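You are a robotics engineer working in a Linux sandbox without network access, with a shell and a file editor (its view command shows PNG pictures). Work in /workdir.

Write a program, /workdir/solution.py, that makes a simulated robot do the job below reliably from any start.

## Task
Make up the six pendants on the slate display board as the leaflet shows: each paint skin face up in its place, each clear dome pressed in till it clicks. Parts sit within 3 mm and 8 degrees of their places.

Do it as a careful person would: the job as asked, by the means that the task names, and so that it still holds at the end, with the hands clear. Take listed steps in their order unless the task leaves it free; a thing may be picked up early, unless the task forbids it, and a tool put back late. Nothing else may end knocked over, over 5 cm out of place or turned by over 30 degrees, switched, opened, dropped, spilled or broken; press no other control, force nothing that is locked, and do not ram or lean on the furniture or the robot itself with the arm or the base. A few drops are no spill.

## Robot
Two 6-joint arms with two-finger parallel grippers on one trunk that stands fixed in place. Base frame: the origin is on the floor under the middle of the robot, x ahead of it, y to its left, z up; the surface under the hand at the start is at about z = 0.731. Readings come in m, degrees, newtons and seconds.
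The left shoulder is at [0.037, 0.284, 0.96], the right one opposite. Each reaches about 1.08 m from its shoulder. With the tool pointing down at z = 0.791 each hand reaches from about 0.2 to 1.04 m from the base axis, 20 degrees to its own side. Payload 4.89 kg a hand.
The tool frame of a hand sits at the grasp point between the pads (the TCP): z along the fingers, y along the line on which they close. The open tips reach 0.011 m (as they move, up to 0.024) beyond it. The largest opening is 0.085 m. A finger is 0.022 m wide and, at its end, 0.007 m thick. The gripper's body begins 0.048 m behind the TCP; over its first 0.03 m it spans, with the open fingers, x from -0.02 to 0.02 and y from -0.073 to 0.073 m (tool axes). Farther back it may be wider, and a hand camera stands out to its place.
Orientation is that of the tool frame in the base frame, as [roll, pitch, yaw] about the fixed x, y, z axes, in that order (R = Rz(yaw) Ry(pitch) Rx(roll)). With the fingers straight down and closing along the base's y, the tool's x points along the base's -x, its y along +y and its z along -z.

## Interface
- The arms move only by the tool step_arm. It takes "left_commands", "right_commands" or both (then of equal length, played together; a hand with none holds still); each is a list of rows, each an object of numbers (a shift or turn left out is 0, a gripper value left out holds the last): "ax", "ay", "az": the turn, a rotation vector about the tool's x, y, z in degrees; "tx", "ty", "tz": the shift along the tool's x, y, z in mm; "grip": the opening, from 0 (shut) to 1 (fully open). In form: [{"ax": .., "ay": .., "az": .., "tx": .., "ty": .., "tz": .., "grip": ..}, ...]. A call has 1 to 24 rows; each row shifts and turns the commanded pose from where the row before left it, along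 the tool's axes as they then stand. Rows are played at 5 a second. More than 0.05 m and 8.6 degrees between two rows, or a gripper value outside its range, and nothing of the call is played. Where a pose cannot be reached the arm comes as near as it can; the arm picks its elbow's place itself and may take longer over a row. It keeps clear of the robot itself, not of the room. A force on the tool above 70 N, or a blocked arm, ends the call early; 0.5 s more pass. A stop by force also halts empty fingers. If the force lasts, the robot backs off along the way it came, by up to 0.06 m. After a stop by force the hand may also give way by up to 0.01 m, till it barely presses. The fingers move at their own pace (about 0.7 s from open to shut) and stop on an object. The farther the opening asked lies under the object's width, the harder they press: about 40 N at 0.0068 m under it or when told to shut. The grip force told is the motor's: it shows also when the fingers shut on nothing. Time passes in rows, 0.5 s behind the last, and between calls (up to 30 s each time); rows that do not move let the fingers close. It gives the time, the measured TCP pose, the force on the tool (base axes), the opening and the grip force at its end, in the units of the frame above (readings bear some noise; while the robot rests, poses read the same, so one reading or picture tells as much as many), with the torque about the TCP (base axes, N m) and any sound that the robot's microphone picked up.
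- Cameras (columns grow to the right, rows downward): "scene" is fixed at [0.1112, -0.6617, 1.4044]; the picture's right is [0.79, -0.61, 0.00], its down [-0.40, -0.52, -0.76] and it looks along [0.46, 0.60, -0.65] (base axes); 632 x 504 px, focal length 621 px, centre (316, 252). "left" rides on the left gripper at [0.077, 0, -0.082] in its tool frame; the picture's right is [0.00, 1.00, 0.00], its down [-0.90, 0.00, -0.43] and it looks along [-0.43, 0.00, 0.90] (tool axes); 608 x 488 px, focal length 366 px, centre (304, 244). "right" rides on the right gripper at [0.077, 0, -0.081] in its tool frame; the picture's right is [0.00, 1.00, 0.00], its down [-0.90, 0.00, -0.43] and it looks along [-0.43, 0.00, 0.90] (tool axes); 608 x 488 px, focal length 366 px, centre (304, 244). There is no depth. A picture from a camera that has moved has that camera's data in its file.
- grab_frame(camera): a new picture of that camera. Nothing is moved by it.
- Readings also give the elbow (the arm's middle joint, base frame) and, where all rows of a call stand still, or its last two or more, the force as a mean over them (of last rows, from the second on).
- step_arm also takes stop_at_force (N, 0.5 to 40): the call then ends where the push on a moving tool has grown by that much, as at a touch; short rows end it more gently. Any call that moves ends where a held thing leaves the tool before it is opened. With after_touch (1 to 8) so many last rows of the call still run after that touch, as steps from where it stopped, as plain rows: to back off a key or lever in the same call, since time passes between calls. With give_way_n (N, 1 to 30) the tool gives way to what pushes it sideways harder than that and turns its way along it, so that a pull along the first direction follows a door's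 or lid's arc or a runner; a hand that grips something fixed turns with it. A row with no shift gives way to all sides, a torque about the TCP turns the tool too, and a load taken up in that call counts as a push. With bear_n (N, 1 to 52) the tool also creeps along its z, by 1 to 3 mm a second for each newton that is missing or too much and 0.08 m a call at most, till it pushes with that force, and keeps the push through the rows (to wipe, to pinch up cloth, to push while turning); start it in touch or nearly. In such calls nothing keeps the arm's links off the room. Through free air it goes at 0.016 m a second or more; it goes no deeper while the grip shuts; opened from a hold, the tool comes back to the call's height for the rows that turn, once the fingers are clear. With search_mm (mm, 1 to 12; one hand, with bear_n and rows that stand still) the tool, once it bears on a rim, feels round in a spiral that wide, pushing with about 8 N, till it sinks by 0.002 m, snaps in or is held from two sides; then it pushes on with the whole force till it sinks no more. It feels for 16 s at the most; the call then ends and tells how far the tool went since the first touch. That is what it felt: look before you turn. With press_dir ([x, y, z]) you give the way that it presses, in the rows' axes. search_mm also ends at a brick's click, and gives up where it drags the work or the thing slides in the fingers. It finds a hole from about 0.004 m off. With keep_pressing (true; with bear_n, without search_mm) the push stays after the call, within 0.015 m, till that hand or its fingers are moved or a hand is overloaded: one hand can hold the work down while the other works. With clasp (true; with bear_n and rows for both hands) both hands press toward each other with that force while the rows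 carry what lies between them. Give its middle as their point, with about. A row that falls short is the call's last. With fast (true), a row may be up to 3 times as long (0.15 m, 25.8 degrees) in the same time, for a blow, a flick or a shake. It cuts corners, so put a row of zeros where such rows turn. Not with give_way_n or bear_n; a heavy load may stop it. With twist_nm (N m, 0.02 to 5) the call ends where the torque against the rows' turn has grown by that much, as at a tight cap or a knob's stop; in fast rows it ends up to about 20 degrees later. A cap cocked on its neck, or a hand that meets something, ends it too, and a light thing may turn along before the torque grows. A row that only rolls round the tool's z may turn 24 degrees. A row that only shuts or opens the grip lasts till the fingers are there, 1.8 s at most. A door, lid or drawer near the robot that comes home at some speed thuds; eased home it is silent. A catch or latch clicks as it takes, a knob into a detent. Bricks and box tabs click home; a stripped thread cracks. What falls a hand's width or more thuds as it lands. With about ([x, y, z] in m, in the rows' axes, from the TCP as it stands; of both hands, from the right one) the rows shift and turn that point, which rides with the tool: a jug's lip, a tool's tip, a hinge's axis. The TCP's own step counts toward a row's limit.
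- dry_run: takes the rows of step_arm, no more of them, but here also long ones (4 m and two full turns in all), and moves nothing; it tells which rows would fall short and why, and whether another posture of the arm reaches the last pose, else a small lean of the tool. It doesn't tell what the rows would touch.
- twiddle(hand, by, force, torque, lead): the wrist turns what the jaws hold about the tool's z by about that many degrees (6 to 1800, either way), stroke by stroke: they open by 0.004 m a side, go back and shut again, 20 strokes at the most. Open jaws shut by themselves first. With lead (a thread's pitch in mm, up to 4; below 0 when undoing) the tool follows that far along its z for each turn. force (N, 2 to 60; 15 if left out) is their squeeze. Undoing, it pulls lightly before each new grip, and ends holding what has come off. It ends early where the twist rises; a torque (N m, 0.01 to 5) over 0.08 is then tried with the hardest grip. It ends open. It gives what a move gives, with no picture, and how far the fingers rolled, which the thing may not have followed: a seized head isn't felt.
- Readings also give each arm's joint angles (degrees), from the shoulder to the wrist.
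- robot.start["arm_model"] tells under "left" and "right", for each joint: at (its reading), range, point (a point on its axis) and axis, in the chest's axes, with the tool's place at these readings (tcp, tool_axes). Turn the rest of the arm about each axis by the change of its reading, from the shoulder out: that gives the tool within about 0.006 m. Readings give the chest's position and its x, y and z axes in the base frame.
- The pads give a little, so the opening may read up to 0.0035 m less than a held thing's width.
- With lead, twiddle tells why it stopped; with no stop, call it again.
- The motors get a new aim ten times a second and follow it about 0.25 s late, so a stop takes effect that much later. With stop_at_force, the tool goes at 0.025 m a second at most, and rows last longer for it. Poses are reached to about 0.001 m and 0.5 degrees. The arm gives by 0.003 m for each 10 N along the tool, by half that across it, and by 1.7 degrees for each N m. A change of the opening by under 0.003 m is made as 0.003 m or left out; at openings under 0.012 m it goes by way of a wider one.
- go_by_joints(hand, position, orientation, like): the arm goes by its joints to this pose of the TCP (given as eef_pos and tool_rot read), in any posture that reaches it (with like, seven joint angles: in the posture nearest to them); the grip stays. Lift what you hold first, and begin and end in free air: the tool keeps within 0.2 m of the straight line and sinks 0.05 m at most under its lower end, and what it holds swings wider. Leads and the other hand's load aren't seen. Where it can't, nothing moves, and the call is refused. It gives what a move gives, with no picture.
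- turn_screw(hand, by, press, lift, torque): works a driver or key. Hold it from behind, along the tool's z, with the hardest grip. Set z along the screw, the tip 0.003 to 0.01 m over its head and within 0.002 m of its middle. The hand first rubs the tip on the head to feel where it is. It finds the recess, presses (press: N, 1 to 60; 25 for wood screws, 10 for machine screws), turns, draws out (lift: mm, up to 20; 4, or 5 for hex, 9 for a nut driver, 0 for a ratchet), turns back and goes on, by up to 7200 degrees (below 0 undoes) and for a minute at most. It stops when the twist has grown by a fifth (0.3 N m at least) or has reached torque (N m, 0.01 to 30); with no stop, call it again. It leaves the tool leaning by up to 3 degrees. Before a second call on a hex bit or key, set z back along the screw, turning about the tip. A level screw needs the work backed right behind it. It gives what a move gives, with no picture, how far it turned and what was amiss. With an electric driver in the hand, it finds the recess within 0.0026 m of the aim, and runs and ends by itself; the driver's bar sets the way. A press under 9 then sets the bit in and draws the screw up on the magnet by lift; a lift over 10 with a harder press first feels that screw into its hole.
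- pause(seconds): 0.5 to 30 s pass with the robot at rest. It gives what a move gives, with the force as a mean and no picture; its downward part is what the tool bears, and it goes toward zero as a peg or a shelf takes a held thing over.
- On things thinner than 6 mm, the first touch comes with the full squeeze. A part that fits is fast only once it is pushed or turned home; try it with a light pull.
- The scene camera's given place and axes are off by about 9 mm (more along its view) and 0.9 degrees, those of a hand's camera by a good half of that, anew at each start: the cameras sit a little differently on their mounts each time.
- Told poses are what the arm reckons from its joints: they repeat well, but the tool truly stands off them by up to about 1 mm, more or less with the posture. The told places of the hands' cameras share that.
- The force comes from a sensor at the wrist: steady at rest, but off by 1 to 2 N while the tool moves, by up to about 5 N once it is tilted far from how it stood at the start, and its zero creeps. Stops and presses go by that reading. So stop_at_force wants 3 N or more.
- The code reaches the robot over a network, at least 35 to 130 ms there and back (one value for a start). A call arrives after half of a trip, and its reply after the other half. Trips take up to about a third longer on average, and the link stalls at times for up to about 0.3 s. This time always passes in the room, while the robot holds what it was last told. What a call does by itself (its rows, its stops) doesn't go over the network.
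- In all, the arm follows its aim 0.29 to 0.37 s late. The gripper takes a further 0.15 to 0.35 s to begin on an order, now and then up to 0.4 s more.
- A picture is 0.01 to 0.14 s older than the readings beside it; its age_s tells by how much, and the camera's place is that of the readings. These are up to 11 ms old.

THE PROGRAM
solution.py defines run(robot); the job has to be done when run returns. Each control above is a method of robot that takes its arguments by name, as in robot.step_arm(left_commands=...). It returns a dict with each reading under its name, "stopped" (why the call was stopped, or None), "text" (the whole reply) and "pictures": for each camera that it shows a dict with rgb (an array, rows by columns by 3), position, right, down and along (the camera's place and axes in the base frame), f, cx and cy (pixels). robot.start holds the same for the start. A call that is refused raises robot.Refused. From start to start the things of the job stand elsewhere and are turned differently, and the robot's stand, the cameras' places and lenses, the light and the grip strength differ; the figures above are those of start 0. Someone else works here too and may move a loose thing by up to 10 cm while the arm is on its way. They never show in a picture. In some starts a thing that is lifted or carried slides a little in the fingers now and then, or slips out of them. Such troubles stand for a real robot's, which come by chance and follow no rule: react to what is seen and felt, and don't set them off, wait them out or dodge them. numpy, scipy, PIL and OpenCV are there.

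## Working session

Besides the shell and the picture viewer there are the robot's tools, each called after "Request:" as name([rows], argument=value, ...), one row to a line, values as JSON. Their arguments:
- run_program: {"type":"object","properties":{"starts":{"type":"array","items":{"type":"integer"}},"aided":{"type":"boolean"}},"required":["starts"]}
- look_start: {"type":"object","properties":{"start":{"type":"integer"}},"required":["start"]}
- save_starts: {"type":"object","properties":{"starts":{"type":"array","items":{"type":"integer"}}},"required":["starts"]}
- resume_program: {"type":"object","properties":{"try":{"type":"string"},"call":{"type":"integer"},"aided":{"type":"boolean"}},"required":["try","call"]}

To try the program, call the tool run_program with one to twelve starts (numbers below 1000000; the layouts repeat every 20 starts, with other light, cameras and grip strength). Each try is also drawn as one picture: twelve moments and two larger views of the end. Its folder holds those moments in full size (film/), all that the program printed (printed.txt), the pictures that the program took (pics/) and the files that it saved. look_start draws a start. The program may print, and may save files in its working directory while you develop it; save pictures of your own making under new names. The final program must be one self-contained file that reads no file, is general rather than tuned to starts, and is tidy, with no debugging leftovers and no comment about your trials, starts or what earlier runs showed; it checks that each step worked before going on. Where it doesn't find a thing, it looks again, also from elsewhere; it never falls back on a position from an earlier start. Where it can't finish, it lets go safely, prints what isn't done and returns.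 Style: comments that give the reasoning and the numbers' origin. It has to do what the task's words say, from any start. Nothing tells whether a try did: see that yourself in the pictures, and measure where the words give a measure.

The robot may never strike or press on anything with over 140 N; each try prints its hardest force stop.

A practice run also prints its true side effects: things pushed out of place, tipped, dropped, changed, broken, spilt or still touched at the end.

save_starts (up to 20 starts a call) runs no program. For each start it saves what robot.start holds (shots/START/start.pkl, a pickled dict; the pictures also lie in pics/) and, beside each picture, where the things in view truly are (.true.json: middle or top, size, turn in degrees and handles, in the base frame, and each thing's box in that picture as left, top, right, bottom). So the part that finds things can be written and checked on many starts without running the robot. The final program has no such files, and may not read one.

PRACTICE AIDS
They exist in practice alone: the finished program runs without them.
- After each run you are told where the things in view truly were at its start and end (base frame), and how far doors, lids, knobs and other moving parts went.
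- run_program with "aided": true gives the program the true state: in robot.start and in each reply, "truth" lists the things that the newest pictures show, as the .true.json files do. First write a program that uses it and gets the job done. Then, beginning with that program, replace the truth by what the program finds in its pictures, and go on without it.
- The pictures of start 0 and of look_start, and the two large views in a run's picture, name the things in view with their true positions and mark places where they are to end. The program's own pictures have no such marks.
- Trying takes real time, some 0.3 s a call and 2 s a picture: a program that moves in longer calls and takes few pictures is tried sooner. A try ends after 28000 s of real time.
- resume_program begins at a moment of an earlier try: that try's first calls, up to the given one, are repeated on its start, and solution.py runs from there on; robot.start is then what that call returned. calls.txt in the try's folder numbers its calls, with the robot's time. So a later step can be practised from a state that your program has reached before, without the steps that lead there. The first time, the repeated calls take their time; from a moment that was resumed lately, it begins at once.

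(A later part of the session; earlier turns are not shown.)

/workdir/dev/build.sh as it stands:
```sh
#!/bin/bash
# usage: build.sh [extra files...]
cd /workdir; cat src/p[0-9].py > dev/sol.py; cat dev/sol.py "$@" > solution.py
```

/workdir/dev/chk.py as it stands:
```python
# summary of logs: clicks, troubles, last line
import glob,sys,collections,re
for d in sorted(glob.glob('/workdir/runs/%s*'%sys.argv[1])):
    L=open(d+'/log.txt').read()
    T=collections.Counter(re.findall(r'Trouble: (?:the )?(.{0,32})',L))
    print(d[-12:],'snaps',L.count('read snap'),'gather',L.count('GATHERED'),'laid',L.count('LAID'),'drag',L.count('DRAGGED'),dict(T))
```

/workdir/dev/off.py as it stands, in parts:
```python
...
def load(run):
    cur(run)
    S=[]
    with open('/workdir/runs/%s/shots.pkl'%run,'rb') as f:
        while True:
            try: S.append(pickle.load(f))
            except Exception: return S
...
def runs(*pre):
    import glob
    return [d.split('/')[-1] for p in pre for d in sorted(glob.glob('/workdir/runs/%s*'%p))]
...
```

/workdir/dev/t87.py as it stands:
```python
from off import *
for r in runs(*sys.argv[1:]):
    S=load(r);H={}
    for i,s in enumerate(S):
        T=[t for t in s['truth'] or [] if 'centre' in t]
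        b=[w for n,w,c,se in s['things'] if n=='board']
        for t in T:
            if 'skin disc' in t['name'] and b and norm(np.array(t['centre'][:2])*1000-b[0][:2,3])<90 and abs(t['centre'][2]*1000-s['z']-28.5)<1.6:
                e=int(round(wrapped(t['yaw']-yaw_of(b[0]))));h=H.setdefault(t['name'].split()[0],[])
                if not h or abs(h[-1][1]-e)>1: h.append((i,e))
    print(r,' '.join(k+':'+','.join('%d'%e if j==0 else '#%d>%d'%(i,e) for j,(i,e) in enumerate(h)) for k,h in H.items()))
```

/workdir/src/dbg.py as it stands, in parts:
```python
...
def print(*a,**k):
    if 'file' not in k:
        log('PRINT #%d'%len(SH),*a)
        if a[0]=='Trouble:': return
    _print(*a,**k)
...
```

```bash
cd /workdir; cp solution.py bak/solution_049.py; dev/build.sh src/dbg.py; wc -l solution.py; sed -n 60,140p runs/049_start424/calls.txt | tr '\n' ';'
```

```text
2170 solution.py
60 181.0 s step_arm;61 181.1 s grab_frame;62 186.2 s step_arm;63 186.3 s grab_frame;64 189.2 s step_arm;65 189.2 s grab_frame;66 196.5 s step_arm;67 198.1 s step_arm;68 200.2 s step_arm;69 200.2 s grab_frame;70 202.1 s step_arm;71 204.6 s step_arm;72 204.7 s grab_frame;73 206.3 s step_arm;74 209.4 s step_arm;75 210.5 s step_arm;76 210.5 s grab_frame;77 211.9 s step_arm;78 212.9 s step_arm;79 215.0 s step_arm;80 216.8 s step_arm;81 218.7 s step_arm;82 220.5 s step_arm;83 223.7 s step_arm;84 225.2 s step_arm;85 226.6 s step_arm;86 228.5 s step_arm;87 228.6 s grab_frame;88 230.7 s step_arm;89 230.7 s grab_frame;90 236.2 s step_arm;91 236.2 s grab_frame;92 238.3 s step_arm;93 238.4 s grab_frame;94 244.2 s step_arm;95 245.9 s step_arm;96 248.0 s step_arm;97 248.0 s grab_frame;98 249.9 s step_arm;99 252.4 s step_arm;100 252.4 s grab_frame;101 254.1 s step_arm;102 257.6 s step_arm;103 258.6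 s step_arm;104 258.7 s grab_frame;105 260.0 s step_arm;106 261.1 s step_arm;107 263.1 s step_arm;108 266.0 s step_arm;109 267.6 s step_arm;110 269.1 s step_arm;111 271.0 s step_arm;112 271.1 s grab_frame;113 273.1 s step_arm;114 273.2 s grab_frame;115 277.8 s step_arm;116 277.8 s grab_frame;117 279.9 s step_arm;118 280.0 s grab_frame;119 283.0 s step_arm;120 284.9 s step_arm;121 286.9 s step_arm;122 287.0 s grab_frame;123 288.9 s step_arm;124 290.7 s step_arm;125 293.2 s step_arm;126 293.2 s grab_frame;127 294.9 s step_arm;128 297.8 s step_arm;129 298.9 s step_arm;130 298.9 s grab_frame;131 300.3 s step_arm;132 301.3 s step_arm;133 303.2 s step_arm;134 306.1 s step_arm;135 307.8 s step_arm;136 309.2 s step_arm;137 311.1 s step_arm;138 311.2 s grab_frame;139 313.3 s step_arm;140 313.3 s grab_frame;
```

Request:
run_program(starts=[424,431,417,429], aided=true)

```text
start 424: the program ran to its end; ended at 1146 s after 659 calls; force stops 0; side effects: none; picture: runs/050_start424/film.png
truly, at the start (base frame, m): slate display board middle [0.581, 0.163, 0.738], turned 13.0 degrees; display strip middle [0.397, 0.345, 0.736], turned -78.0 degrees; display strip middle [0.584, 0.447, 0.736], turned -69.0 degrees; pendant bezel middle [0.504, 0.37, 0.734], turned -43.0 degrees; red paint skin disc middle [0.65, 0.018, 0.75], turned -81.0 degrees; pendant bezel middle [0.534, 0.294, 0.734], turned 87.0 degrees; yellow paint skin disc middle [0.668, -0.105, 0.75], turned -81.0 degrees; pendant bezel middle [0.337, 0.511, 0.734], turned 158.0 degrees; green paint skin disc middle [0.589, 0.008, 0.75], turned -81.0 degrees; pendant bezel middle [0.464, 0.478, 0.734], turned -134.0 degrees; blue paint skin disc middle [0.607, -0.114, 0.75], turned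 -81.0 degrees; pendant bezel middle [0.346, 0.657, 0.734], turned -50.0 degrees; purple paint skin disc middle [0.598, -0.053, 0.75], turned -81.0 degrees; pendant bezel middle [0.299, 0.352, 0.734], turned -94.0 degrees; pink paint skin disc middle [0.659, -0.044, 0.75], turned -81.0 degrees; clear dome middle [0.689, -0.212, 0.736], turned -62.0 degrees
truly, at the end (base frame, m): slate display board middle [0.581, 0.163, 0.738], turned 13.0 degrees; display strip middle [0.591, 0.124, 0.749], turned -167.0 degrees; display strip middle [0.573, 0.202, 0.749], turned -167.0 degrees; pendant bezel middle [0.591, 0.122, 0.757], turned -167.0 degrees; red paint skin disc middle [0.646, 0.14, 0.757], turned -168.0 degrees; pendant bezel middle [0.647, 0.136, 0.757], turned -166.0 degrees; yellow paint skin disc middle [0.589, 0.126, 0.757], turned -167.0 degrees; pendant bezel middle [0.573, 0.2, 0.757], turned -167.0 degrees; green paint skin disc middle [0.532, 0.115, 0.757], turned -167.0 degrees; pendant bezel middle [0.63, 0.213, 0.757], turned -168.0 degrees; blue paint skin disc middle [0.629, 0.218, 0.757], turned -168.0 degrees; pendant bezel middle [0.517, 0.188, 0.757], turned -167.0 degrees; purple paint skin disc middle [0.572, 0.204, 0.757], turned -166.0 degrees; pendant bezel middle [0.534, 0.11, 0.757], turned -168.0 degrees; pink paint skin disc middle [0.516, 0.192, 0.757], turned -167.0 degrees; clear dome middle [0.629, 0.218, 0.766], turned -50.0 degrees
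All six pendants are made up.

start 431: the program ran to its end; ended at 1274 s after 688 calls; force stops 0; side effects: none; picture: runs/050_start431/film.png
truly, at the start (base frame, m): slate display board middle [0.51, 0.23, 0.74], turned 12.0 degrees; display strip middle [0.319, 0.121, 0.738], turned -102.0 degrees; display strip middle [0.761, 0.462, 0.738], turned -4.0 degrees; pendant bezel middle [0.305, 0.431, 0.737], turned -33.0 degrees; red paint skin disc middle [0.604, -0.051, 0.752], turned -87.0 degrees; pendant bezel middle [0.551, 0.42, 0.737], turned 34.0 degrees; yellow paint skin disc middle [0.611, -0.175, 0.752], turned -87.0 degrees; pendant bezel middle [0.337, 0.305, 0.737], turned 61.0 degrees; green paint skin disc middle [0.543, -0.054, 0.752], turned -87.0 degrees; pendant bezel middle [0.431, 0.468, 0.737], turned 38.0 degrees; blue paint skin disc middle [0.55, -0.178, 0.752], turned -87.0 degrees; pendant bezel middle [0.429, 0.375, 0.737], turned 163.0 degrees; purple paint skin disc middle [0.546, -0.116, 0.752], turned -87.0 degrees; pendant bezel middle [0.346, 0.526, 0.737], turned -146.0 degrees; pink paint skin disc middle [0.608, -0.113, 0.752], turned -87.0 degrees; clear dome middle [0.258, -0.075, 0.739], turned -135.0 degrees
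truly, at the end (base frame, m): slate display board middle [0.51, 0.23, 0.74], turned 12.0 degrees; display strip middle [0.519, 0.192, 0.751], turned -168.0 degrees; display strip middle [0.502, 0.27, 0.751], turned -168.0 degrees; pendant bezel middle [0.502, 0.27, 0.76], turned -168.0 degrees; red paint skin disc middle [0.576, 0.209, 0.759], turned -169.0 degrees; pendant bezel middle [0.576, 0.203, 0.76], turned -169.0 degrees; yellow paint skin disc middle [0.518, 0.196, 0.759], turned -168.0 degrees; pendant bezel middle [0.462, 0.18, 0.76], turned -169.0 degrees; green paint skin disc middle [0.461, 0.185, 0.759], turned -172.0 degrees; pendant bezel middle [0.559, 0.281, 0.76], turned -169.0 degrees; blue paint skin disc middle [0.558, 0.286, 0.759], turned -169.0 degrees; pendant bezel middle [0.519, 0.192, 0.76], turned -168.0 degrees; purple paint skin disc middle [0.502, 0.275, 0.759], turned -169.0 degrees; pendant bezel middle [0.446, 0.258, 0.76], turned -168.0 degrees; pink paint skin disc middle [0.445, 0.263, 0.759], turned -168.0 degrees; clear dome middle [0.558, 0.286, 0.769], turned -123.0 degrees
All six pendants are made up.

start 417: the program ran to its end; ended at 1178 s after 659 calls; force stops 0; side effects: none; picture: runs/050_start417/film.png
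truly, at the start (base frame, m): slate display board middle [0.534, 0.226, 0.754], turned -87.0 degrees; display strip middle [0.364, 0.238, 0.752], turned -87.0 degrees; display strip middle [0.721, 0.539, 0.752], turned -150.0 degrees; pendant bezel middle [0.519, 0.615, 0.751], turned -131.0 degrees; red paint skin disc middle [0.619, -0.013, 0.766], turned -87.0 degrees; pendant bezel middle [0.336, 0.588, 0.751], turned -51.0 degrees; yellow paint skin disc middle [0.626, -0.137, 0.766], turned -87.0 degrees; pendant bezel middle [0.317, 0.403, 0.751], turned 75.0 degrees; green paint skin disc middle [0.557, -0.017, 0.766], turned -87.0 degrees; pendant bezel middle [0.501, 0.452, 0.751], turned -61.0 degrees; blue paint skin disc middle [0.564, -0.141, 0.766], turned -87.0 degrees; pendant bezel middle [0.411, 0.404, 0.751], turned -90.0 degrees; purple paint skin disc middle [0.561, -0.079, 0.766], turned -87.0 degrees; pendant bezel middle [0.601, 0.412, 0.751], turned -91.0 degrees; pink paint skin disc middle [0.623, -0.075, 0.766], turned -87.0 degrees; clear dome middle [0.377, -0.029, 0.758], turned 97.0 degrees
truly, at the end (base frame, m): slate display board middle [0.6, 0.224, 0.754], turned -83.0 degrees; display strip middle [0.64, 0.229, 0.765], turned -83.0 degrees; display strip middle [0.561, 0.219, 0.765], turned -83.0 degrees; pendant bezel middle [0.563, 0.218, 0.774], turned -82.0 degrees; red paint skin disc middle [0.629, 0.285, 0.773], turned -83.0 degrees; pendant bezel middle [0.57, 0.161, 0.774], turned -83.0 degrees; yellow paint skin disc middle [0.637, 0.229, 0.773], turned -83.0 degrees; pendant bezel middle [0.554, 0.276, 0.774], turned -82.0 degrees; green paint skin disc middle [0.644, 0.17, 0.773], turned -82.0 degrees;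 pendant bezel middle [0.642, 0.229, 0.774], turned -83.0 degrees; blue paint skin disc middle [0.549, 0.275, 0.773], turned -83.0 degrees; pendant bezel middle [0.649, 0.171, 0.774], turned -83.0 degrees; purple paint skin disc middle [0.558, 0.217, 0.773], turned -82.0 degrees; pendant bezel middle [0.634, 0.286, 0.774], turned -83.0 degrees; pink paint skin disc middle [0.564, 0.16, 0.773], turned -82.0 degrees; clear dome middle [0.558, 0.218, 0.783], turned 103.0 degrees
All six pendants are made up.

start 429: the program ran to its end; ended at 1078 s after 617 calls; force stops 0; side effects: none; picture: runs/050_start429/film.png
truly, at the start (base frame, m): slate display board middle [0.621, 0.132, 0.745], turned -88.0 degrees; display strip middle [0.373, 0.147, 0.743], turned 99.0 degrees; display strip middle [0.622, 0.425, 0.743], turned -23.0 degrees; pendant bezel middle [0.392, 0.49, 0.742], turned 108.0 degrees; red paint skin disc middle [0.721, -0.03, 0.757], turned -80.0 degrees; pendant bezel middle [0.401, 0.417, 0.742], turned 78.0 degrees; yellow paint skin disc middle [0.742, -0.152, 0.757], turned -80.0 degrees; pendant bezel middle [0.43, 0.343, 0.742], turned 57.0 degrees; green paint skin disc middle [0.66, -0.04, 0.757], turned -80.0 degrees; pendant bezel middle [0.502, 0.557, 0.742], turned -176.0 degrees; blue paint skin disc middle [0.681, -0.162, 0.757], turned -80.0 degrees; pendant bezel middle [0.43, 0.568, 0.742], turned 97.0 degrees; purple paint skin disc middle [0.67, -0.101, 0.757], turned -80.0 degrees; pendant bezel middle [0.517, 0.286, 0.742], turned 9.0 degrees; pink paint skin disc middle [0.732, -0.091, 0.757], turned -80.0 degrees; clear dome middle [0.494, 0.038, 0.743], turned 110.0 degrees
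truly, at the end (base frame, m): slate display board middle [0.621, 0.132, 0.745], turned -88.0 degrees; display strip middle [0.662, 0.132, 0.756], turned -88.0 degrees; display strip middle [0.582, 0.131, 0.756], turned -88.0 degrees; pendant bezel middle [0.581, 0.188, 0.765], turned -88.0 degrees; red paint skin disc middle [0.657, 0.189, 0.764], turned -87.0 degrees; pendant bezel middle [0.665, 0.075, 0.765], turned -89.0 degrees; yellow paint skin disc middle [0.658, 0.131, 0.764], turned -87.0 degrees; pendant bezel middle [0.663, 0.132, 0.765], turned -87.0 degrees; green paint skin disc middle [0.659, 0.074, 0.764], turned -90.0 degrees; pendant bezel middle [0.583, 0.131, 0.765], turned -88.0 degrees; blue paint skin disc middle [0.576, 0.188, 0.764], turned -88.0 degrees; pendant bezel middle [0.585, 0.073, 0.765], turned -88.0 degrees; purple paint skin disc middle [0.578, 0.132, 0.764], turned -88.0 degrees; pendant bezel middle [0.662, 0.19, 0.765], turned -88.0 degrees; pink paint skin disc middle [0.579, 0.073, 0.764], turned -89.0 degrees; clear dome middle [0.657, 0.19, 0.774], turned 113.0 degrees
All six pendants are made up.
```

```bash
cd /workdir/dev; cat > t90.py <<'E'
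from off import *
for r in runs(*sys.argv[1:]):
    S=load(r);last=None
    for i,s in enumerate(S):
        T=[t for t in s['truth'] or [] if 'centre' in t and 'board' in t['name']]
        if T:
            c=np.array(T[0]['centre'])*1000
            if last is not None and norm(c-last[1])>2:
                print(r,'board moved between pics',last[0],i,last[1],c)
                for j in range(max(0,last[0]-1),i+2): print('   ',j,S[j]['hand'],np.round(S[j]['tcp'][0]*1000),'tcp above table %.0f'%(S[j]['tcp'][0][2]*1000-S[j]['z']),S[j]['why'])
            last=(i,c)
E
python t90.py 050; sed -n 1,16p ../runs/050_start417/log.txt | cut -c1-260; python t87.py 050; python chk.py 050; sed -n 40,60p ../runs/049_start424/calls.txt | tr '\n' ';'
```

```text
050_start417 board moved between pics 8 9 [534. 226. 754.] [599. 224. 754.]
    7 right [ 528. -257. 1145.] tcp above table 410 run/survey
    8 right [369. 249. 969.] tcp above table 226 use/calibrate
    9 right [463. 248. 824.] tcp above table 81 use/calibrate
    10 right [273. 203. 824.] tcp above table 81 use/calibrate
 101.2 lower touch True tips 14.9
 103.0 calibrate right [-1.08  2.84  1.25 -0.23  0.5   1.25] on strip (364.3 237.4 744.2 y-87.9 t0.2) TRUE d(0.3 -0.6) foot745 y-87 t0
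 131.0 PRINT #22 Trouble: the views of the board do not agree
 181.3 lower touch True tips 18.9
 182.8 calibrate left [-1.22  3.91 -1.25  0.26 -0.04  0.14] on board (600.4 223.7 744.8 y97.3 t0.2) TRUE d(0.4 -0.3) foot745 y-83 t0
 214.7 survey z 744.2 board(600,223) strip(365,237) strip(721,537) mat(427,-41) skin rest(592,-79) dome(378,-28) dome(385,105) dome(485,57) bezel(407,402) bezel(596,410) bezel(514,617) bezel(332,583) bezel(323,399) dome(321,95) bezel(496,448) blue(566,-142) ye
 214.7 find === upper strip try 1 #31 (365.1 237.2 745.1 y-87.4 t0.1)
 222.8 examine #32 (364.7 237.3 744.4 y-87.3 t0.3) level True TRUE d(0.7 -0.7) foot745 y-87 t0
 222.8 pick left cost 10.1 open 72 tool (364.8 237.4 770.1 y-87.3 t179.7) -> (640.4 228.8 782.9 y-82.6 t180.0)
 235.7 lower touch False tips 11.2
 239.8 picked #34 (364.5 237.4 744.5 y-87.4 t0.2) 0.95 (364.9 237.6 744.5 y-87.4 t0.2) 0.95 TRUE d(-0.1 -0.4) foot745 y-87 t0
 243.9 hold #35 w58.0 at [ 0.23  0.01 26.28] d [0.24 0.04 0.  ] rot [ 0.09  0.02 -0.03] sc 0.94 0.94
 243.9 locate_holder #35 (600.5 220.9 744.2 y-82.7 t0.1) 0.66 TRUE d(0.5 -3.1) foot745 y-83 t0
 252.9 lower touch True tips 24.5 foot 17.5
 263.5 lower touch False tips 20.5 foot 13.5
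 270.9 locate_holder #36 (600.4 223.4 744.4 y-82.6 t0.2) 0.90 TRUE d(0.4 -0.6) foot745 y-83 t0
050_start417 red:0 yellow:0 green:1 blue:0 purple:1 pink:1
050_start424 red:0 yellow:-1 green:0 blue:-1 purple:1 pink:1
050_start429 red:0 yellow:0 green:0,#136>-2 blue:0 purple:0 pink:0
050_start431 red:0 yellow:0 green:-1,#157>-4 blue:-1 purple:-1 pink:0
050_start417 snaps 6 gather 0 laid 1 drag 0 {'views of the board do not agree': 1}
050_start424 snaps 6 gather 0 laid 0 drag 0 {'part has slipped out': 3}
050_start429 snaps 6 gather 0 laid 0 drag 0 {}
050_start431 snaps 6 gather 0 laid 0 drag 0 {'part has slipped out': 3, 'part is not under the fingers': 1, 'part is no longer where it was s': 1}
40 109.0 s step_arm;41 112.6 s step_arm;42 112.7 s grab_frame;43 114.8 s step_arm;44 114.9 s grab_frame;45 119.4 s step_arm;46 119.4 s grab_frame;47 121.5 s step_arm;48 121.6 s grab_frame;49 125.3 s step_arm;50 125.3 s grab_frame;51 129.0 s step_arm;52 129.1 s grab_frame;53 131.2 s step_arm;54 131.2 s grab_frame;55 140.5 s step_arm;56 143.1 s step_arm;57 145.2 s step_arm;58 147.7 s step_arm;59 149.2 s step_arm;60 181.0 s step_arm;
```

```bash
cd /workdir; cat src/p3.py
```

```text
# ----------------------------------------------------------------- the table

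class Thing:
    """Something that was seen on the table."""

    SPREAD = 22  # how far off a place from one distant view may be

    def __init__(self, shape, where, colour=None):
        self.shape, self.pose, self.colour = shape, where, colour
        self.seated, self.level = False, True
        self.spread = self.SPREAD  # how far it may lie from that pose
        self.sighting = np.inf  # distance of the best look at it so far
        self.failures = []  # the arms that have had trouble with it

    @property
    def middle(self):
        return apply(self.pose, self.shape.middle)

    def distance(self, points):
        return self.shape.distance(apply(inv(self.pose), points))

    def beside(self, points):
        """Distance of points from the thing as seen from above; negative over it."""
        local = (points[..., :2] - self.middle[:2]) @ flat(0, 0, 0, yaw_of(self.pose))[:2, :2]
        if self.shape.round:
            return norm(local, axis=-1) - self.shape.width / 2
        return (abs(local) - (self.shape.length / 2, self.shape.width / 2)).max(axis=-1)

    @property
    def overturned(self):
        return tilt_of(self.pose) > 50

    @property
    def top(self):
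        return self.pose[2, 3] + self.shape.height


def least_glare(views, where):
    return max(views, key=lambda view: view.colour(where, 12, SKIN.height)[1])


def paint_of(views, where):
    """The name of the paint on a disc at this pose, or None if it shows none."""
    hue, saturation, _ = least_glare(views, where).colour(where, 12, SKIN.height)
    name = min(HUES, key=lambda paint: abs(wrapped(hue - HUES[paint])))
    if name in ("red", "pink"):  # near in hue, but pink is the paler
        name = "red" if wrapped(hue) + 30 * (saturation - 0.5) > -3 else "pink"
    # The table is a dull green and bare wood a dull yellow, so those two must be vivid.
    vivid = saturation > {"green": 0.36, "yellow": 0.6}.get(name, 0.25)
    return name if vivid and abs(wrapped(hue - HUES[name])) < min(25, abs(hue - WOOD_HUE)) else None


def patterns_of(view, places):
    """Spectra of a skin's marbling along rings round each of some places, without the slow
    changes that light makes."""
    grey = view.logs.mean(axis=2)
    rings = [circle(radius, SKIN.height, count=180)[:, :3] for radius in range(4, 16)]
    pixels = view.project(np.array([apply(where, rings) for where in places]))
    return unit(np.fft.rfft(sample(grey - cv2.GaussianBlur(grey, (0, 0), 3), pixels)))


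def wrong_side(views, shape, where):
    """Whether views show the other side of a round part than this pose turns to them.
    Both sides have much the same outline, but a bezel's face is hollow, a skin's marbled,
    and a dome's glints. Only views that look at a side fairly squarely can tell."""
    facing = np.array([unit(view.eye - where[:3, 3]) @ where[:3, 2] for view in views])
    side = np.sign(max(facing, key=abs))
    views = list(itertools.compress(views, side * facing > (0.5 if shape is SKIN else 0.78)))
    face = where if side > 0 else shape.flipped(where)
    if shape is BEZEL:
        shown = any(Trace(view, floor_edges, face, 1, 1).score > 0.52 for view in views)
    else:  # the limits lie midway between what faces and backs measure
        limit = 0.02 if shape is SKIN else 0.045
        shown = any(view.streaks(face, shape.height / 2, shape is DOME) > limit for view in views)
    return bool(views) and shown != (side > 0)


def tilted(tilts, ways):
    """Turns by these tilts toward all sides; a tilt of 90 goes so many ways."""
    return [flat(0, 0, 0, way) @ pose(turn=(tilt, 0, 0)) for tilt in tilts
            for way in np.linspace(0, 360, max(1, int(ways * np.sin(np.radians(tilt)))), False)]


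def large_patches(mask):
    """A chart's mask without the patches that are smaller than a strip and its shadow."""
    patches, _ = ndimage.label(mask)
    return mask & (np.bincount(patches.ravel())[patches] > 600)


class Table:
    """What is known of the table, its walls and all that stands on it."""

    CELL = 5

    def __init__(self):
        self.z = 735.0  # about as the brief gives it; measured once the board is found
        xs, ys = np.arange(-100, 1500, self.CELL), np.arange(-1400, 1400, self.CELL)
        self.cells = np.stack(np.meshgrid(xs, ys, indexing="ij"), axis=-1).astype(float)
        self.seen = np.zeros(self.cells.shape[:2], bool)
        self.green = self.seen.copy()
        self.bare = np.zeros(self.seen.shape)  # distance to where the top was not seen green
        self.clutter = self.bare + 1000  # distance to what stands on it but is not of the kit
        self.frame = np.eye(4)  # x runs from the front edge to the back wall
        self.low, self.high = np.full(2, -2000.0), np.full(2, 2000.0)  # its corners in that frame
        self.leaflets = []
        self.surveyed = False
        self.things = []

    def all(self, shape):
        return [thing for thing in self.things if thing.shape is shape]

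    def forget(self, thing):
        if thing in self.things:
            self.things.remove(thing)

    # -- room to move

    def chart(self, view):
        """Add a view from high up to the map of the green top, and outline the top anew."""
        points = np.dstack([self.cells, np.full(self.seen.shape, self.z)])
        pixels = view.project(points)
        shown = (sample(view.clear, pixels) > 0) & ((points - view.eye) @ view.camera[:3, 2] > 50)
        shown &= norm(points - view.eye, axis=2) < 2.2 * (view.eye[2] - self.z)
        logs = sample(cv2.GaussianBlur(view.logs, (0, 0), 1.2), pixels)
        # Walls, floor and paper are beige or brown: more red than green.
        green = shown & (greenness(logs) > 0.055) & (logs[..., 1] > logs[..., 0] + 0.01)
        self.seen |= shown
        self.green |= ndimage.binary_opening(green)
        self.bare = ndimage.distance_transform_edt(ndimage.binary_closing(self.green, iterations=5),
                                                   self.CELL)
        top = self.cells[large_patches(self.green)]
        if len(top) == 0:
            return
        hull = cv2.convexHull(np.float32(top))[:, 0]
        # The top is far longer than deep, so it is narrowest straight across.
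        yaw = min(np.arange(-60, 60, 0.5), key=lambda a: np.ptp(hull @ flat(0, 0, 0, a)[:2, 0]))
        self.frame = flat(0, 0, 0, yaw)
        local = hull @ self.frame[:2, :2]
        self.low, self.high = local.min(axis=0), local.max(axis=0)

    def find_leaflets(self):
        """Find the leaflets by their lower edges: green before and beside, none behind."""
        explained = self.green.copy()
        for thing in self.things:
            if not thing.shape.round:
                explained |= thing.beside(self.cells) < 8
        evidence = np.float32(self.seen) - 2 * np.float32(explained & self.seen)
        span = np.arange(-250, 251, self.CELL)
        around = np.stack(np.meshgrid(span, span, indexing="ij"), axis=-1)
        yaws, scores = yaw_of(self.frame) + np.arange(-16, 17, 2), []
        for yaw in yaws:
            behind, aside = np.moveaxis(around @ flat(0, 0, 0, yaw)[:2, :2], 2, 0)
            inner = (behind >= 0) & (behind < 30) & (abs(aside) < LEAFLET_WIDTH / 2)
            outer = (behind >= -15) & (behind < 30) & (abs(aside) < LEAFLET_WIDTH / 2 + 25)
            outer &= ~inner
            scores.append(np.minimum(cv2.filter2D(evidence, -1, inner / inner.sum()),
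                                     -cv2.filter2D(evidence, -1, outer / outer.sum())))
        # They stand behind the work, in the rear half of the top, and need room to lean back.
        back = self.high[0] - self.cells @ self.frame[:2, 0]
        possible = (back > LEAFLET_DEPTH) & (back < (self.high[0] - self.low[0]) / 2)
        best, self.leaflets = np.max(scores, axis=0) * possible, []
        while best.max() > 0.4:
            peak = np.unravel_index(np.argmax(best), best.shape)
            yaw = yaws[np.argmax([score[peak] for score in scores])]
            self.leaflets.append(flat(*self.cells[peak], 0, yaw))
            local = (self.cells - self.cells[peak]) @ self.leaflets[-1][:2, :2]
            best[(abs(local) < (100, LEAFLET_WIDTH)).all(axis=2)] = 0

    def find_clutter(self):
        """Chart whatever else hides the top, well away from the kit."""
        local = self.cells @ self.frame[:2, :2]
        inside = ((local > self.low + 40) & (local < self.high - 40)).all(axis=2)
        hidden = large_patches(inside & self.seen & ~self.green)
        for thing in self.things:
            hidden &= thing.beside(self.cells) > 250
        if hidden.any():
            self.clutter = ndimage.distance_transform_edt(~hidden, self.CELL)

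    def charted(self, chart, points):
        cells = np.moveaxis(points[..., :2] - self.cells[0, 0], -1, 0) / self.CELL
        return ndimage.map_coordinates(chart, cells, order=0, mode="nearest")

    def clearance(self, points):
        """Distance of points from the leaflets, and from the clutter, which may be as tall."""
        distance = np.maximum(self.charted(self.clutter, points),
                              points[..., 2] - self.z - LEAFLET_HEIGHT)
        slant = np.hypot(LEAFLET_DEPTH, LEAFLET_HEIGHT)
        for leaflet in self.leaflets:
            x, y, z = np.moveaxis(apply(inv(raised(leaflet, self.z)), points), -1, 0)
            face = (z * LEAFLET_DEPTH - x * LEAFLET_HEIGHT) / slant
            side = np.max([face, z - LEAFLET_HEIGHT, x - LEAFLET_DEPTH - 50], axis=0)
            end = abs(y) - LEAFLET_WIDTH / 2
            distance = np.minimum(distance, np.where((side > 0) & (end > 0), np.hypot(side, end),
                                                     np.maximum(side, end)))
        return distance

    def room(self, points):
        """Distance of points from all that is tall. Beyond the known top there is taken
        to be wall, except on the robot's side."""
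        x, y, z = np.moveaxis(apply(inv(self.frame), points), -1, 0)
        distance = np.min([self.high[0] - x, self.high[1] - y, y - self.low[1],
                           self.clearance(points)], axis=0)
        if self.surveyed:
            return distance
        # Till then, a leaflet may stand anywhere on the top.
        return np.minimum(distance, np.maximum(z - self.z - LEAFLET_HEIGHT, self.low[0] - x))

    def lattice(self, spacing, border):
        """Evenly spread points on the top."""
        axes = [np.linspace(low + border, high - border,
                            max(1, int(np.ceil((high - low - 2 * border) / spacing)) + 1))
                for low, high in zip(self.low, self.high)]
        return apply(self.frame, [(x, y, self.z) for x, y in itertools.product(*axes)])

    def bareness(self, points, part):
        """How far round points the top is known to be bare, but for this part."""
        listed = [thing.beside(points) for thing in self.things if thing is not part]
        # Seen at a slant, things hide some 15 mm of bare top behind them.
        return np.min([self.charted(self.bare, points) + 15] + listed, axis=0)

    def avoid(self, place):
        """Note that the top is not bare at a place after all."""
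        self.bare = np.minimum(self.bare, norm(self.cells - place[:2], axis=2))

    def free_spots(self, part):
        """Places where a part can lie in any turn, with room for the fingers or to tumble."""
        radius = norm(part.shape.hull[0, :2]) + (50 if part.overturned else 25)
        spots = self.lattice(30, radius + (60 if part.overturned else 20))
        return spots[self.bareness(spots, part) > radius]

    def neighbours(self, part):
        """All that could be in the hand's way at a part."""
        posts = [Thing(POST, rest.pose @ post) for rest in self.all(REST) for post in POSTS]
        return [thing for thing in self.things + posts
                if thing is not part and thing.beside(part.middle) < part.shape.length / 2 + 100]

    # -- things

    def supports(self, shape, place):
        """The heights at which a part could lie level at this place, the likeliest first."""
        beneath = [thing for thing in self.things
                   if thing.shape.length > max(50, shape.length) and thing.beside(place) < 4]
        heights = [self.z + POST.height for thing in beneath
                   if shape is SKIN and thing.shape is REST]
        for thing in sorted(beneath, key=lambda thing: -thing.top):
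            heights.append(thing.top)
            if thing.beside(place) < -4:
                return heights
        return heights + [self.z]

    def settle(self, view, shape, point):
        """Fit a round part that shows at a point of one view, taking it to lie level."""
        edges, rim = (cup_edges, 11) if shape is BEZEL else (shape.edges, 4)
        guess = view.slid(pose(point), self.supports(shape, point)[0] + rim - point[2])
        return fit([view], edges, raised(guess, -rim), LYING + (0, 0, 2, 0, 0, 0), 8)

    def gap_under(self, shape, where):
        """How far a part at this pose would float over the nearest support, or sink into it."""
        return min((shape.bottom(where) - height
                    for height in self.supports(shape, apply(where, shape.middle))), key=abs)

    def matches(self, views, part, turns, leeway, finer=None):
        """The poses, with score and paint, at which views show a part in one of some turns.
        Where those are only a rough sieve, the finer ones are tried on what they find."""
        shape, finds, tried = part.shape, [], []
        edges = cup_edges if shape is BEZEL else shape.edges
        # Its like, known to be another, must not pass for it; nor any ring for a dome.
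        rivals = [thing for thing in self.things if thing is not part
                  and (thing.shape is shape or shape is DOME and thing.shape.round)]
        if finer:  # seen on edge, a ring is easily mimicked by straight edges
            fixed = [thing for thing in self.things if thing.seated or not thing.shape.round]
            views = [view.without(fixed, edges_only=True) for view in views]

        def vacant(where, depth=14):
            """Whether the part can be there: in no other's place, and sunk in by depth at most."""
            middle = apply(where, shape.middle)
            if shape.round and self.gap_under(shape, where) < -depth:
                return False
            others = [thing for thing in rivals
                      if norm(thing.middle - middle) <= 13 or thing.distance(middle) <= 0]
            if shape is SKIN and others:  # its paint tells a skin from one that it lies on
                return paint_of(views, where) == part.colour != others[0].colour
            return not others

        def promise(start):
            return sum(Trace(view, edges, start, 1, 6).score for view in views)

        def fitted(start):
            where, score = fit(views, edges, start, leeway, 3 if finer else 7)
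            if shape is DOME and leeway is LEVEL:
                # It has much the same outline either way up, but only one way at a likely height.
                score -= 0.015 * np.clip(abs(self.gap_under(shape, where)) - 1.5, 0, 4)
            return where, score

        # A strip looks much the same when shifted by a pocket, so the search must cover that.
        spread, cell = (part.spread, 1) if shape.round else (part.spread + 60, 2.5)
        guesses = search(views, edges, part.middle, spread, self.z + np.arange(-5, 48, 2.5 * cell),
                         turns[::1 + len(turns) // 200], cell)
        for guess in filter(vacant, guesses):
            middle = apply(guess, shape.middle)
            if len(tried) == 5 or finer and any(norm(middle - other) < 14 for other in tried):
                continue
            tried.append(middle)
            if finer:
                heights = middle[2] - shape.middle[2] + np.arange(-8, 9, 2)
                starts = (search(views, edges, middle, 12, heights, finer, cell) + [guess])[:2]
                starts += [shape.flipped(start) for start in starts]
            else:
                starts = [pose(middle) @ turn @ pose(-shape.middle) for turn in turns]
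                starts = [guess] * (len(turns) > 4) + sorted(starts, key=promise, reverse=True)[:4]
            where, score = max(map(fitted, starts), key=SCORE)
            taller = [thing for thing in self.things if thing is not part
                      and thing.top > middle[2] + shape.height and thing.beside(middle) > 5]
            if shape.round and wrong_side([view.without(taller) for view in views], shape, where):
                other = fitted(shape.flipped(where))
                # In the hand's shadow a dome does not glint, so a much better outline prevails.
                shaded = shape is DOME and tilt_of(where) < 90 and other[1] < score - 0.15
                where, score = (where, score) if shaded else other
            paint = paint_of(views, where) if shape is SKIN else None
            if shape is BEZEL and score > CHANCE:
                where, loop = turned_to_loop(views, where)
                where = fit(views, BEZEL.edges, where, leeway, 0)[0]
                score *= loop > 0.5 or abs(where[2, 2]) < 0.3  # on edge, it may hide its loop
            # Pockets are 4 deep; an empty one looks like the back of a part that lies deeper.
            possible = vacant(where, 9 if tilt_of(where) < 50 else 6.5)
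            if possible and (paint or shape is not SKIN) and score > (0.5 if finer else CHANCE):
                finds.append((where, score - (paint != part.colour), paint))
        return finds

    def locate(self, views, part):
        """Measure a part in views from several sides; says whether it is there. Two views do
        for one that lies level or askew. One that stands on edge takes three."""
        shape, finds = part.shape, []
        for twin in self.all(shape) if part.level else []:
            if twin is not part and not twin.seated and twin.distance(part.middle) < 0:
                self.forget(twin)  # what overlaps it is the same part, listed twice
        if shape.round:
            groups = [(tilted((0, 180), 1), LEVEL), (tilted(range(10, 51, 10), 25), FREE),
                      (tilted((65, 90, 120, 150), 16), FREE,
                       tilted((64, 77, 105, 120, 135, 150), 25) + tilted((90,), 60))]
        else:
            level = [flat(0, 0, 0, yaw_of(part.pose) + turn / 2)
                     for turn in range(-part.spread, part.spread, 6)]
            askew = [turn @ pose(turn=(roll, pitch, 0)) for roll in range(-36, 37, 12)
                     for pitch in (0, 4, -4, 8, -8) for turn in level]
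            groups = [(level, LEVEL), (askew, FREE)]
        # With more freedom anything fits a little better, which must not count.
        for group, handicap in zip(groups[:len(views)], (0, 0.06, 0.06)):
            if all(score < 0.72 - handicap for _, score, _ in finds):
                finds += [(where, score - handicap, paint)
                          for where, score, paint in self.matches(views, part, *group)]
        if not finds:
            return False
        part.pose, _, part.colour = max(finds, key=SCORE)
        part.spread, part.sighting, part.level = Thing.SPREAD, 0, tilt_of(part.pose) < 3
        if shape.round:
            self.bed(part)
        return True

    def bed(self, part):
        """Decide whether a round part lies level. If so, what it lies on tells its height
        better than the views do."""
        shape = part.shape
        level = (flat(*part.middle, yaw_of(part.pose)) @ pose(turn=(0, 180 * part.overturned, 0))
                 @ pose(-shape.middle))
        gap, slack = self.gap_under(shape, level), 1
        # Glass is measured roughly: among the pockets there is no telling, while
        # clear of all edges it can only lie level.
        if shape is DOME and any(strip.beside(part.middle) <= 0 for strip in self.all(STRIP)):
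            slack = 0
        elif shape is DOME and all(thing is part or abs(thing.beside(part.middle)) > 18
                                   for thing in self.things):
            slack = 2.5
        part.level = tilt_of(inv(level) @ part.pose) < 5 * slack ** 2 and abs(gap) < 2 * slack
        if part.level:
            part.pose = raised(level, -gap)

    def enter(self, view, shape, where, colour=None):
        """Note a sighting, as a thing already known if it can be that one."""
        single = shape in (BOARD, REST, MAT)
        known = [thing for thing in self.all(shape) if single or apart(thing.pose, where) < 25]
        thing = known[0] if known else Thing(shape, where, colour)
        if not known:
            self.things.append(thing)
        if single and where[:3, 1] @ thing.pose[:3, 1] < 0:
            where = where @ flat(0, 0, 0, 180)  # they look the same both ways round
        sighting = norm(view.eye - where[:3, 3]) * (1 if view.arm.calibrated else 3)
        # A place is good to about a hundredth of the distance; beyond that, the thing has moved.
        moved = single and norm(offset(thing.pose, where)) > 0.015 * sighting
        if not thing.seated and (sighting < thing.sighting or moved):
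            thing.pose, thing.colour, thing.sighting = where, colour, sighting
        return thing

    def scan(self, view, outline, z, yaws, cell):
        """Poses, the best first, at which a level outline shows anywhere in a view."""
        height, ahead = view.eye[2] - z, view.camera[:3, 2]
        place = view.eye + 0.8 * height * ahead
        turns = [flat(0, 0, 0, yaw) for yaw in yaws]
        return search([view], outline, place, height, [z], turns, cell)

    def screened(self, view, point):
        """Whether a view shows a leaflet, with its pictures of the kit, in place of a point."""
        return self.clearance(np.linspace(point, view.eye, 40)).min() < 8

    def confirm(self, view, shape, guess):
        """The pose near a guess at which a view shows a large thing, or None."""
        starts = [view.slid(guess, rise) for rise in (-12, 12)]
        starts += variants(view, shape.edges, guess, 30, range(-16, 17, 8), 2.5)
        where, score = max((fit([view], shape.edges, start, LEVEL) for start in starts), key=SCORE)
        plain = score > 0.7
        if shape in (REST, MAT):  # a bare rectangle is easily mimicked, so more is asked of it
            hue, saturation, logs = view.colour(where, 20, shape.height)
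            wooden = saturation > 0.3 and abs(hue - WOOD_HUE) < 15
            dark = logs.mean() < np.median(view.logs[view.clear > 0]) - 0.1 and not wooden
            plain = wooden and score > 0.78 if shape is REST else dark and score > 0.86
            plain = plain and not self.screened(view, where[:3, 3])
        if not plain or Trace(view, shape.edges, where).share <= 0.7:
            return None
        if self.surveyed and shape is not STRIP:
            return flat(*view.slid(where, self.z - where[2, 3])[:3, 3], yaw_of(where))
        return where

    def spot_large(self, view):
        """Find the board, the strips, the skin rest and the mat in a view."""
        found = []
        for shape in (BOARD, STRIP, REST, MAT):
            ways = 2 if shape is STRIP else 1
            guesses = self.scan(view, shape.outline, self.z, np.arange(0, 180 * ways, 3), 3.2)
            for guess in guesses[:3 * ways]:
                taken = any(thing.beside(guess[:3, 3]) < 0 for thing in found
                            if shape is not STRIP or thing.shape is STRIP)
                where = None if taken else self.confirm(view, shape, guess)
                if where is not None:
                    found.append(self.enter(view, shape, where))
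                    if shape is not STRIP:
                        break
        return found

    def identify(self, view, point):
        """Tell which round part shows at a point, if any: its shape, pose and paint."""
        where = pose(point)
        if paint_of([view], raised(where, -SKIN.height)):
            found, score = self.settle(view, SKIN, point)
            paint = paint_of([view], found)
            return (SKIN, found, paint) if paint and score > 0.4 else None
        cup, cup_score = self.settle(view, BEZEL, point)
        # Glass shows the colour of what is under it; a bezel is grey and has its loop.
        inside = greenness(view.colour(where, 11, 0)[2])
        outside = greenness(sample(view.logs, view.project(apply(where, circle(26, 0)[:, :3]))))
        opaque = inside < 0.4 * np.percentile(outside, 15) and np.percentile(outside, 15) > 0.055
        if cup_score > CHANCE:
            cup, loop = turned_to_loop([view], cup)
            if opaque or cup_score + loop > 1.25:
                return BEZEL, cup, None
        found, score = self.settle(view, DOME, point)
        return (DOME, found, None) if score > 0.52 and not opaque else None

    def spot_round(self, view):
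        """Find the loose bezels, skins and domes in a view."""
        cell, found = max(0.8, (view.eye[2] - self.z) / 330), []
        # Rings of several sizes, for the three kinds lying higher or lower than 12 mm.
        rings = [ring for radius in (17, 18.5, 20, 21.5)
                 for ring in self.scan(view, circle(radius, 0), self.z + 12, [0], cell)[:20]]
        # Pockets, and parts that sit in them, are rings too.
        taken = [apply(strip.pose @ pocket, (0, 0, 4)) for strip in self.all(STRIP)
                 for pocket in POCKETS]
        taken += [apply(thing.pose, (0, 0, 10)) for thing in self.all(BEZEL) if thing.seated]
        taken = [(point, 12) for point in taken]
        for ring in rings:
            point = ring[:3, 3]
            local, sight = apply(inv(self.frame), point)[:2], unit(view.eye - point)
            if (any(norm(np.cross(other - point, sight)) < gap for other, gap in taken)
                    or (local < self.low - 10).any() or (local > self.high + 10).any()
                    or self.screened(view, point)
                    or not view.shows(apply(ring, BEZEL.hull * (1, 1, 0))).all()):
                continue
            identity = self.identify(view, point)
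            taken.append((point, 26 if identity else 3))
            if identity:
                found.append(self.enter(view, *identity))
        return found

    def spot(self, view, large=True, keep=None):
        """Bring the things up to date with a view. A loose part is dropped from the
        list when a good look at its place no longer shows it."""
        found = (self.spot_large(view) if large else []) + self.spot_round(view)

        def doubt(thing):  # glare can make a skin pass for a dome, but not the reverse
            return min(thing.sighting, 1 if thing.colour and thing in found else np.inf)

        for thing in list(self.things):
            shape = thing.shape
            if thing is keep or thing.seated or not (shape.round or shape is STRIP and large):
                continue
            replaced = any(doubt(other) < doubt(thing) and apart(thing.pose, other.pose) < 20
                           for other in self.things if other.shape.round and shape.round)
            sight = view.eye - thing.pose[:3, 3]
            plain = (norm(sight) < 295 + shape.length and sight[2] > 0.85 * norm(sight)
                     and thing.level and view.shows(apply(thing.pose, shape.hull * 1.1)).all())
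            if replaced or plain and thing not in found:
                self.forget(thing)
        return found
```

```bash
cd /workdir; cat > solution.py <<'E'
def run(robot):
    r = robot.grab_frame(camera="scene")
    s = robot.pause(seconds=0.5)
    print(s["time"], s["left_eef_pos"], s["right_eef_pos"], s["left_ft_force"], s["right_ft_force"],
          [(t["centre"], t["yaw"]) for t in r["truth"] if "board" in t["name"] and "centre" in t])
E
sed -n 16,40p runs/049_start424/calls.txt | tr '\n' ';'
```

```text
16 22.3 s grab_frame;17 25.4 s step_arm;18 25.5 s grab_frame;19 59.3 s step_arm;20 62.4 s step_arm;21 62.5 s grab_frame;22 66.6 s step_arm;23 66.6 s grab_frame;24 72.1 s step_arm;25 74.4 s step_arm;26 74.4 s grab_frame;27 76.5 s step_arm;28 76.6 s grab_frame;29 80.3 s step_arm;30 80.3 s grab_frame;31 84.0 s step_arm;32 84.1 s grab_frame;33 86.2 s step_arm;34 86.3 s grab_frame;35 95.3 s step_arm;36 97.5 s step_arm;37 99.8 s step_arm;38 102.4 s step_arm;39 104.1 s step_arm;40 109.0 s step_arm;
```

Request:
resume_program(try="049_start424", call=54, aided=true)

```text
start 424: the program ran to its end; ended at 132 s after 2 calls; force stops 0; side effects: none; picture: runs/051_start424/film.png
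truly, at the start (base frame, m): slate display board middle [0.581, 0.163, 0.738], turned 13.0 degrees; display strip middle [0.397, 0.345, 0.736], turned -78.0 degrees; display strip middle [0.584, 0.447, 0.736], turned -69.0 degrees; pendant bezel middle [0.504, 0.37, 0.734], turned -43.0 degrees; red paint skin disc middle [0.65, 0.018, 0.75], turned -81.0 degrees; pendant bezel middle [0.534, 0.294, 0.734], turned 87.0 degrees; yellow paint skin disc middle [0.668, -0.105, 0.75], turned -81.0 degrees; pendant bezel middle [0.337, 0.511, 0.734], turned 158.0 degrees; green paint skin disc middle [0.589, 0.008, 0.75], turned -81.0 degrees; pendant bezel middle [0.464, 0.478, 0.734], turned -134.0 degrees; blue paint skin disc middle [0.607, -0.114, 0.75], turned -81.0 degrees; pendant bezel middle [0.346, 0.657, 0.734], turned -50.0 degrees; purple paint skin disc middle [0.598, -0.053, 0.75], turned -81.0 degrees; pendant bezel middle [0.299, 0.352, 0.734], turned -94.0 degrees; pink paint skin disc middle [0.659, -0.044, 0.75], turned -81.0 degrees; clear dome middle [0.689, -0.212, 0.736], turned -62.0 degrees
truly, at the end (base frame, m): slate display board middle [0.581, 0.163, 0.738], turned 13.0 degrees; display strip middle [0.397, 0.345, 0.736], turned -78.0 degrees; display strip middle [0.584, 0.447, 0.736], turned -69.0 degrees; pendant bezel middle [0.504, 0.37, 0.734], turned -43.0 degrees; red paint skin disc middle [0.65, 0.018, 0.75], turned -81.0 degrees; pendant bezel middle [0.534, 0.294, 0.734], turned 87.0 degrees; yellow paint skin disc middle [0.668, -0.105, 0.75], turned -81.0 degrees; green paint skin disc middle [0.589, 0.008, 0.75], turned -81.0 degrees; blue paint skin disc middle [0.607, -0.114, 0.75], turned -81.0 degrees; purple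 paint skin disc middle [0.598, -0.053, 0.75], turned -81.0 degrees; pink paint skin disc middle [0.659, -0.044, 0.75], turned -81.0 degrees; clear dome middle [0.689, -0.212, 0.736], turned -62.0 degrees; clear dome middle [0.395, 0.098, 0.736], turned 158.0 degrees; clear dome middle [0.431, -0.075, 0.742], turned 24.0 degrees; clear dome middle [0.602, -0.219, 0.736], turned -97.0 degrees; clear dome middle [0.382, -0.155, 0.736], turned -24.0 degrees
132.4 [0.5385, 0.073, 0.8099] [0.4212, -0.6726, 1.0587] [-0.6, 1.1, -2.8] [0.3, 0.5, -0.1] [([0.581, 0.163, 0.738], 13.0)]
```

Request:
resume_program(try="049_start424", call=59, aided=true)

```text
start 424: the program ran to its end; ended at 150 s after 2 calls; force stops 0; side effects: none; picture: runs/052_start424/film.png
truly, at the start (base frame, m): slate display board middle [0.581, 0.163, 0.738], turned 13.0 degrees; display strip middle [0.397, 0.345, 0.736], turned -78.0 degrees; display strip middle [0.584, 0.447, 0.736], turned -69.0 degrees; pendant bezel middle [0.504, 0.37, 0.734], turned -43.0 degrees; red paint skin disc middle [0.65, 0.018, 0.75], turned -81.0 degrees; pendant bezel middle [0.534, 0.294, 0.734], turned 87.0 degrees; yellow paint skin disc middle [0.668, -0.105, 0.75], turned -81.0 degrees; pendant bezel middle [0.337, 0.511, 0.734], turned 158.0 degrees; green paint skin disc middle [0.589, 0.008, 0.75], turned -81.0 degrees; pendant bezel middle [0.464, 0.478, 0.734], turned -134.0 degrees; blue paint skin disc middle [0.607, -0.114, 0.75], turned -81.0 degrees; pendant bezel middle [0.346, 0.657, 0.734], turned -50.0 degrees; purple paint skin disc middle [0.598, -0.053, 0.75], turned -81.0 degrees; pendant bezel middle [0.299, 0.352, 0.734], turned -94.0 degrees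; pink paint skin disc middle [0.659, -0.044, 0.75], turned -81.0 degrees; clear dome middle [0.689, -0.212, 0.736], turned -62.0 degrees
truly, at the end (base frame, m): slate display board middle [0.52, 0.154, 0.738], turned 12.0 degrees; display strip middle [0.397, 0.345, 0.736], turned -78.0 degrees; display strip middle [0.584, 0.447, 0.736], turned -69.0 degrees; pendant bezel middle [0.504, 0.37, 0.734], turned -43.0 degrees; red paint skin disc middle [0.65, 0.018, 0.75], turned -81.0 degrees; pendant bezel middle [0.534, 0.294, 0.734], turned 87.0 degrees; yellow paint skin disc middle [0.668, -0.105, 0.75], turned -81.0 degrees; green paint skin disc middle [0.589, 0.008, 0.75], turned -81.0 degrees; blue paint skin disc middle [0.607, -0.114, 0.75], turned -81.0 degrees; purple paint skin disc middle [0.598, -0.053, 0.75], turned -81.0 degrees; pink paint skin disc middle [0.659, -0.044, 0.75], turned -81.0 degrees; clear dome middle [0.689, -0.212, 0.736], turned -62.0 degrees; clear dome middle [0.395, 0.098, 0.736], turned 158.0 degrees; clear dome middle [0.431, -0.075, 0.742], turned 24.0 degrees; clear dome middle [0.602, -0.219, 0.736], turned -97.0 degrees; clear dome middle [0.382, -0.155, 0.736], turned -24.0 degrees
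150.3 [0.6108, 0.1697, 0.8142] [0.4213, -0.6725, 1.0585] [-0.1, -0.5, -0.4] [0.3, 0.4, 0.3] [([0.52, 0.154, 0.738], 12.0)]
```

Request:
resume_program(try="049_start424", call=55, aided=true)

```text
start 424: the program ran to its end; ended at 142 s after 2 calls; force stops 0; side effects: none; picture: runs/053_start424/film.png
truly, at the start (base frame, m): slate display board middle [0.581, 0.163, 0.738], turned 13.0 degrees; display strip middle [0.397, 0.345, 0.736], turned -78.0 degrees; display strip middle [0.584, 0.447, 0.736], turned -69.0 degrees; pendant bezel middle [0.504, 0.37, 0.734], turned -43.0 degrees; red paint skin disc middle [0.65, 0.018, 0.75], turned -81.0 degrees; pendant bezel middle [0.534, 0.294, 0.734], turned 87.0 degrees; yellow paint skin disc middle [0.668, -0.105, 0.75], turned -81.0 degrees; pendant bezel middle [0.337, 0.511, 0.734], turned 158.0 degrees; green paint skin disc middle [0.589, 0.008, 0.75], turned -81.0 degrees; pendant bezel middle [0.464, 0.478, 0.734], turned -134.0 degrees; blue paint skin disc middle [0.607, -0.114, 0.75], turned -81.0 degrees; pendant bezel middle [0.346, 0.657, 0.734], turned -50.0 degrees; purple paint skin disc middle [0.598, -0.053, 0.75], turned -81.0 degrees; pendant bezel middle [0.299, 0.352, 0.734], turned -94.0 degrees; pink paint skin disc middle [0.659, -0.044, 0.75], turned -81.0 degrees; clear dome middle [0.689, -0.212, 0.736], turned -62.0 degrees
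truly, at the end (base frame, m): slate display board middle [0.581, 0.163, 0.738], turned 13.0 degrees; display strip middle [0.397, 0.345, 0.736], turned -78.0 degrees; display strip middle [0.584, 0.447, 0.736], turned -69.0 degrees; pendant bezel middle [0.504, 0.37, 0.734], turned -43.0 degrees; red paint skin disc middle [0.65, 0.018, 0.75], turned -81.0 degrees; pendant bezel middle [0.534, 0.294, 0.734], turned 87.0 degrees; yellow paint skin disc middle [0.668, -0.105, 0.75], turned -81.0 degrees; green paint skin disc middle [0.589, 0.008, 0.75], turned -81.0 degrees; blue paint skin disc middle [0.607, -0.114, 0.75], turned -81.0 degrees; purple paint skin disc middle [0.598, -0.053, 0.75], turned -81.0 degrees; pink paint skin disc middle [0.659, -0.044, 0.75], turned -81.0 degrees; clear dome middle [0.689, -0.212, 0.736], turned -62.0 degrees; clear dome middle [0.395, 0.098, 0.736], turned 158.0 degrees; clear dome middle [0.431, -0.075, 0.742], turned 24.0 degrees; clear dome middle [0.602, -0.219, 0.736], turned -97.0 degrees; clear dome middle [0.382, -0.155, 0.736], turned -24.0 degrees
141.6 [0.6104, 0.1701, 0.8245] [0.4213, -0.6725, 1.0585] [-0.8, -0.8, 0.0] [0.2, 0.5, 0.3] [([0.581, 0.163, 0.738], 13.0)]
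```

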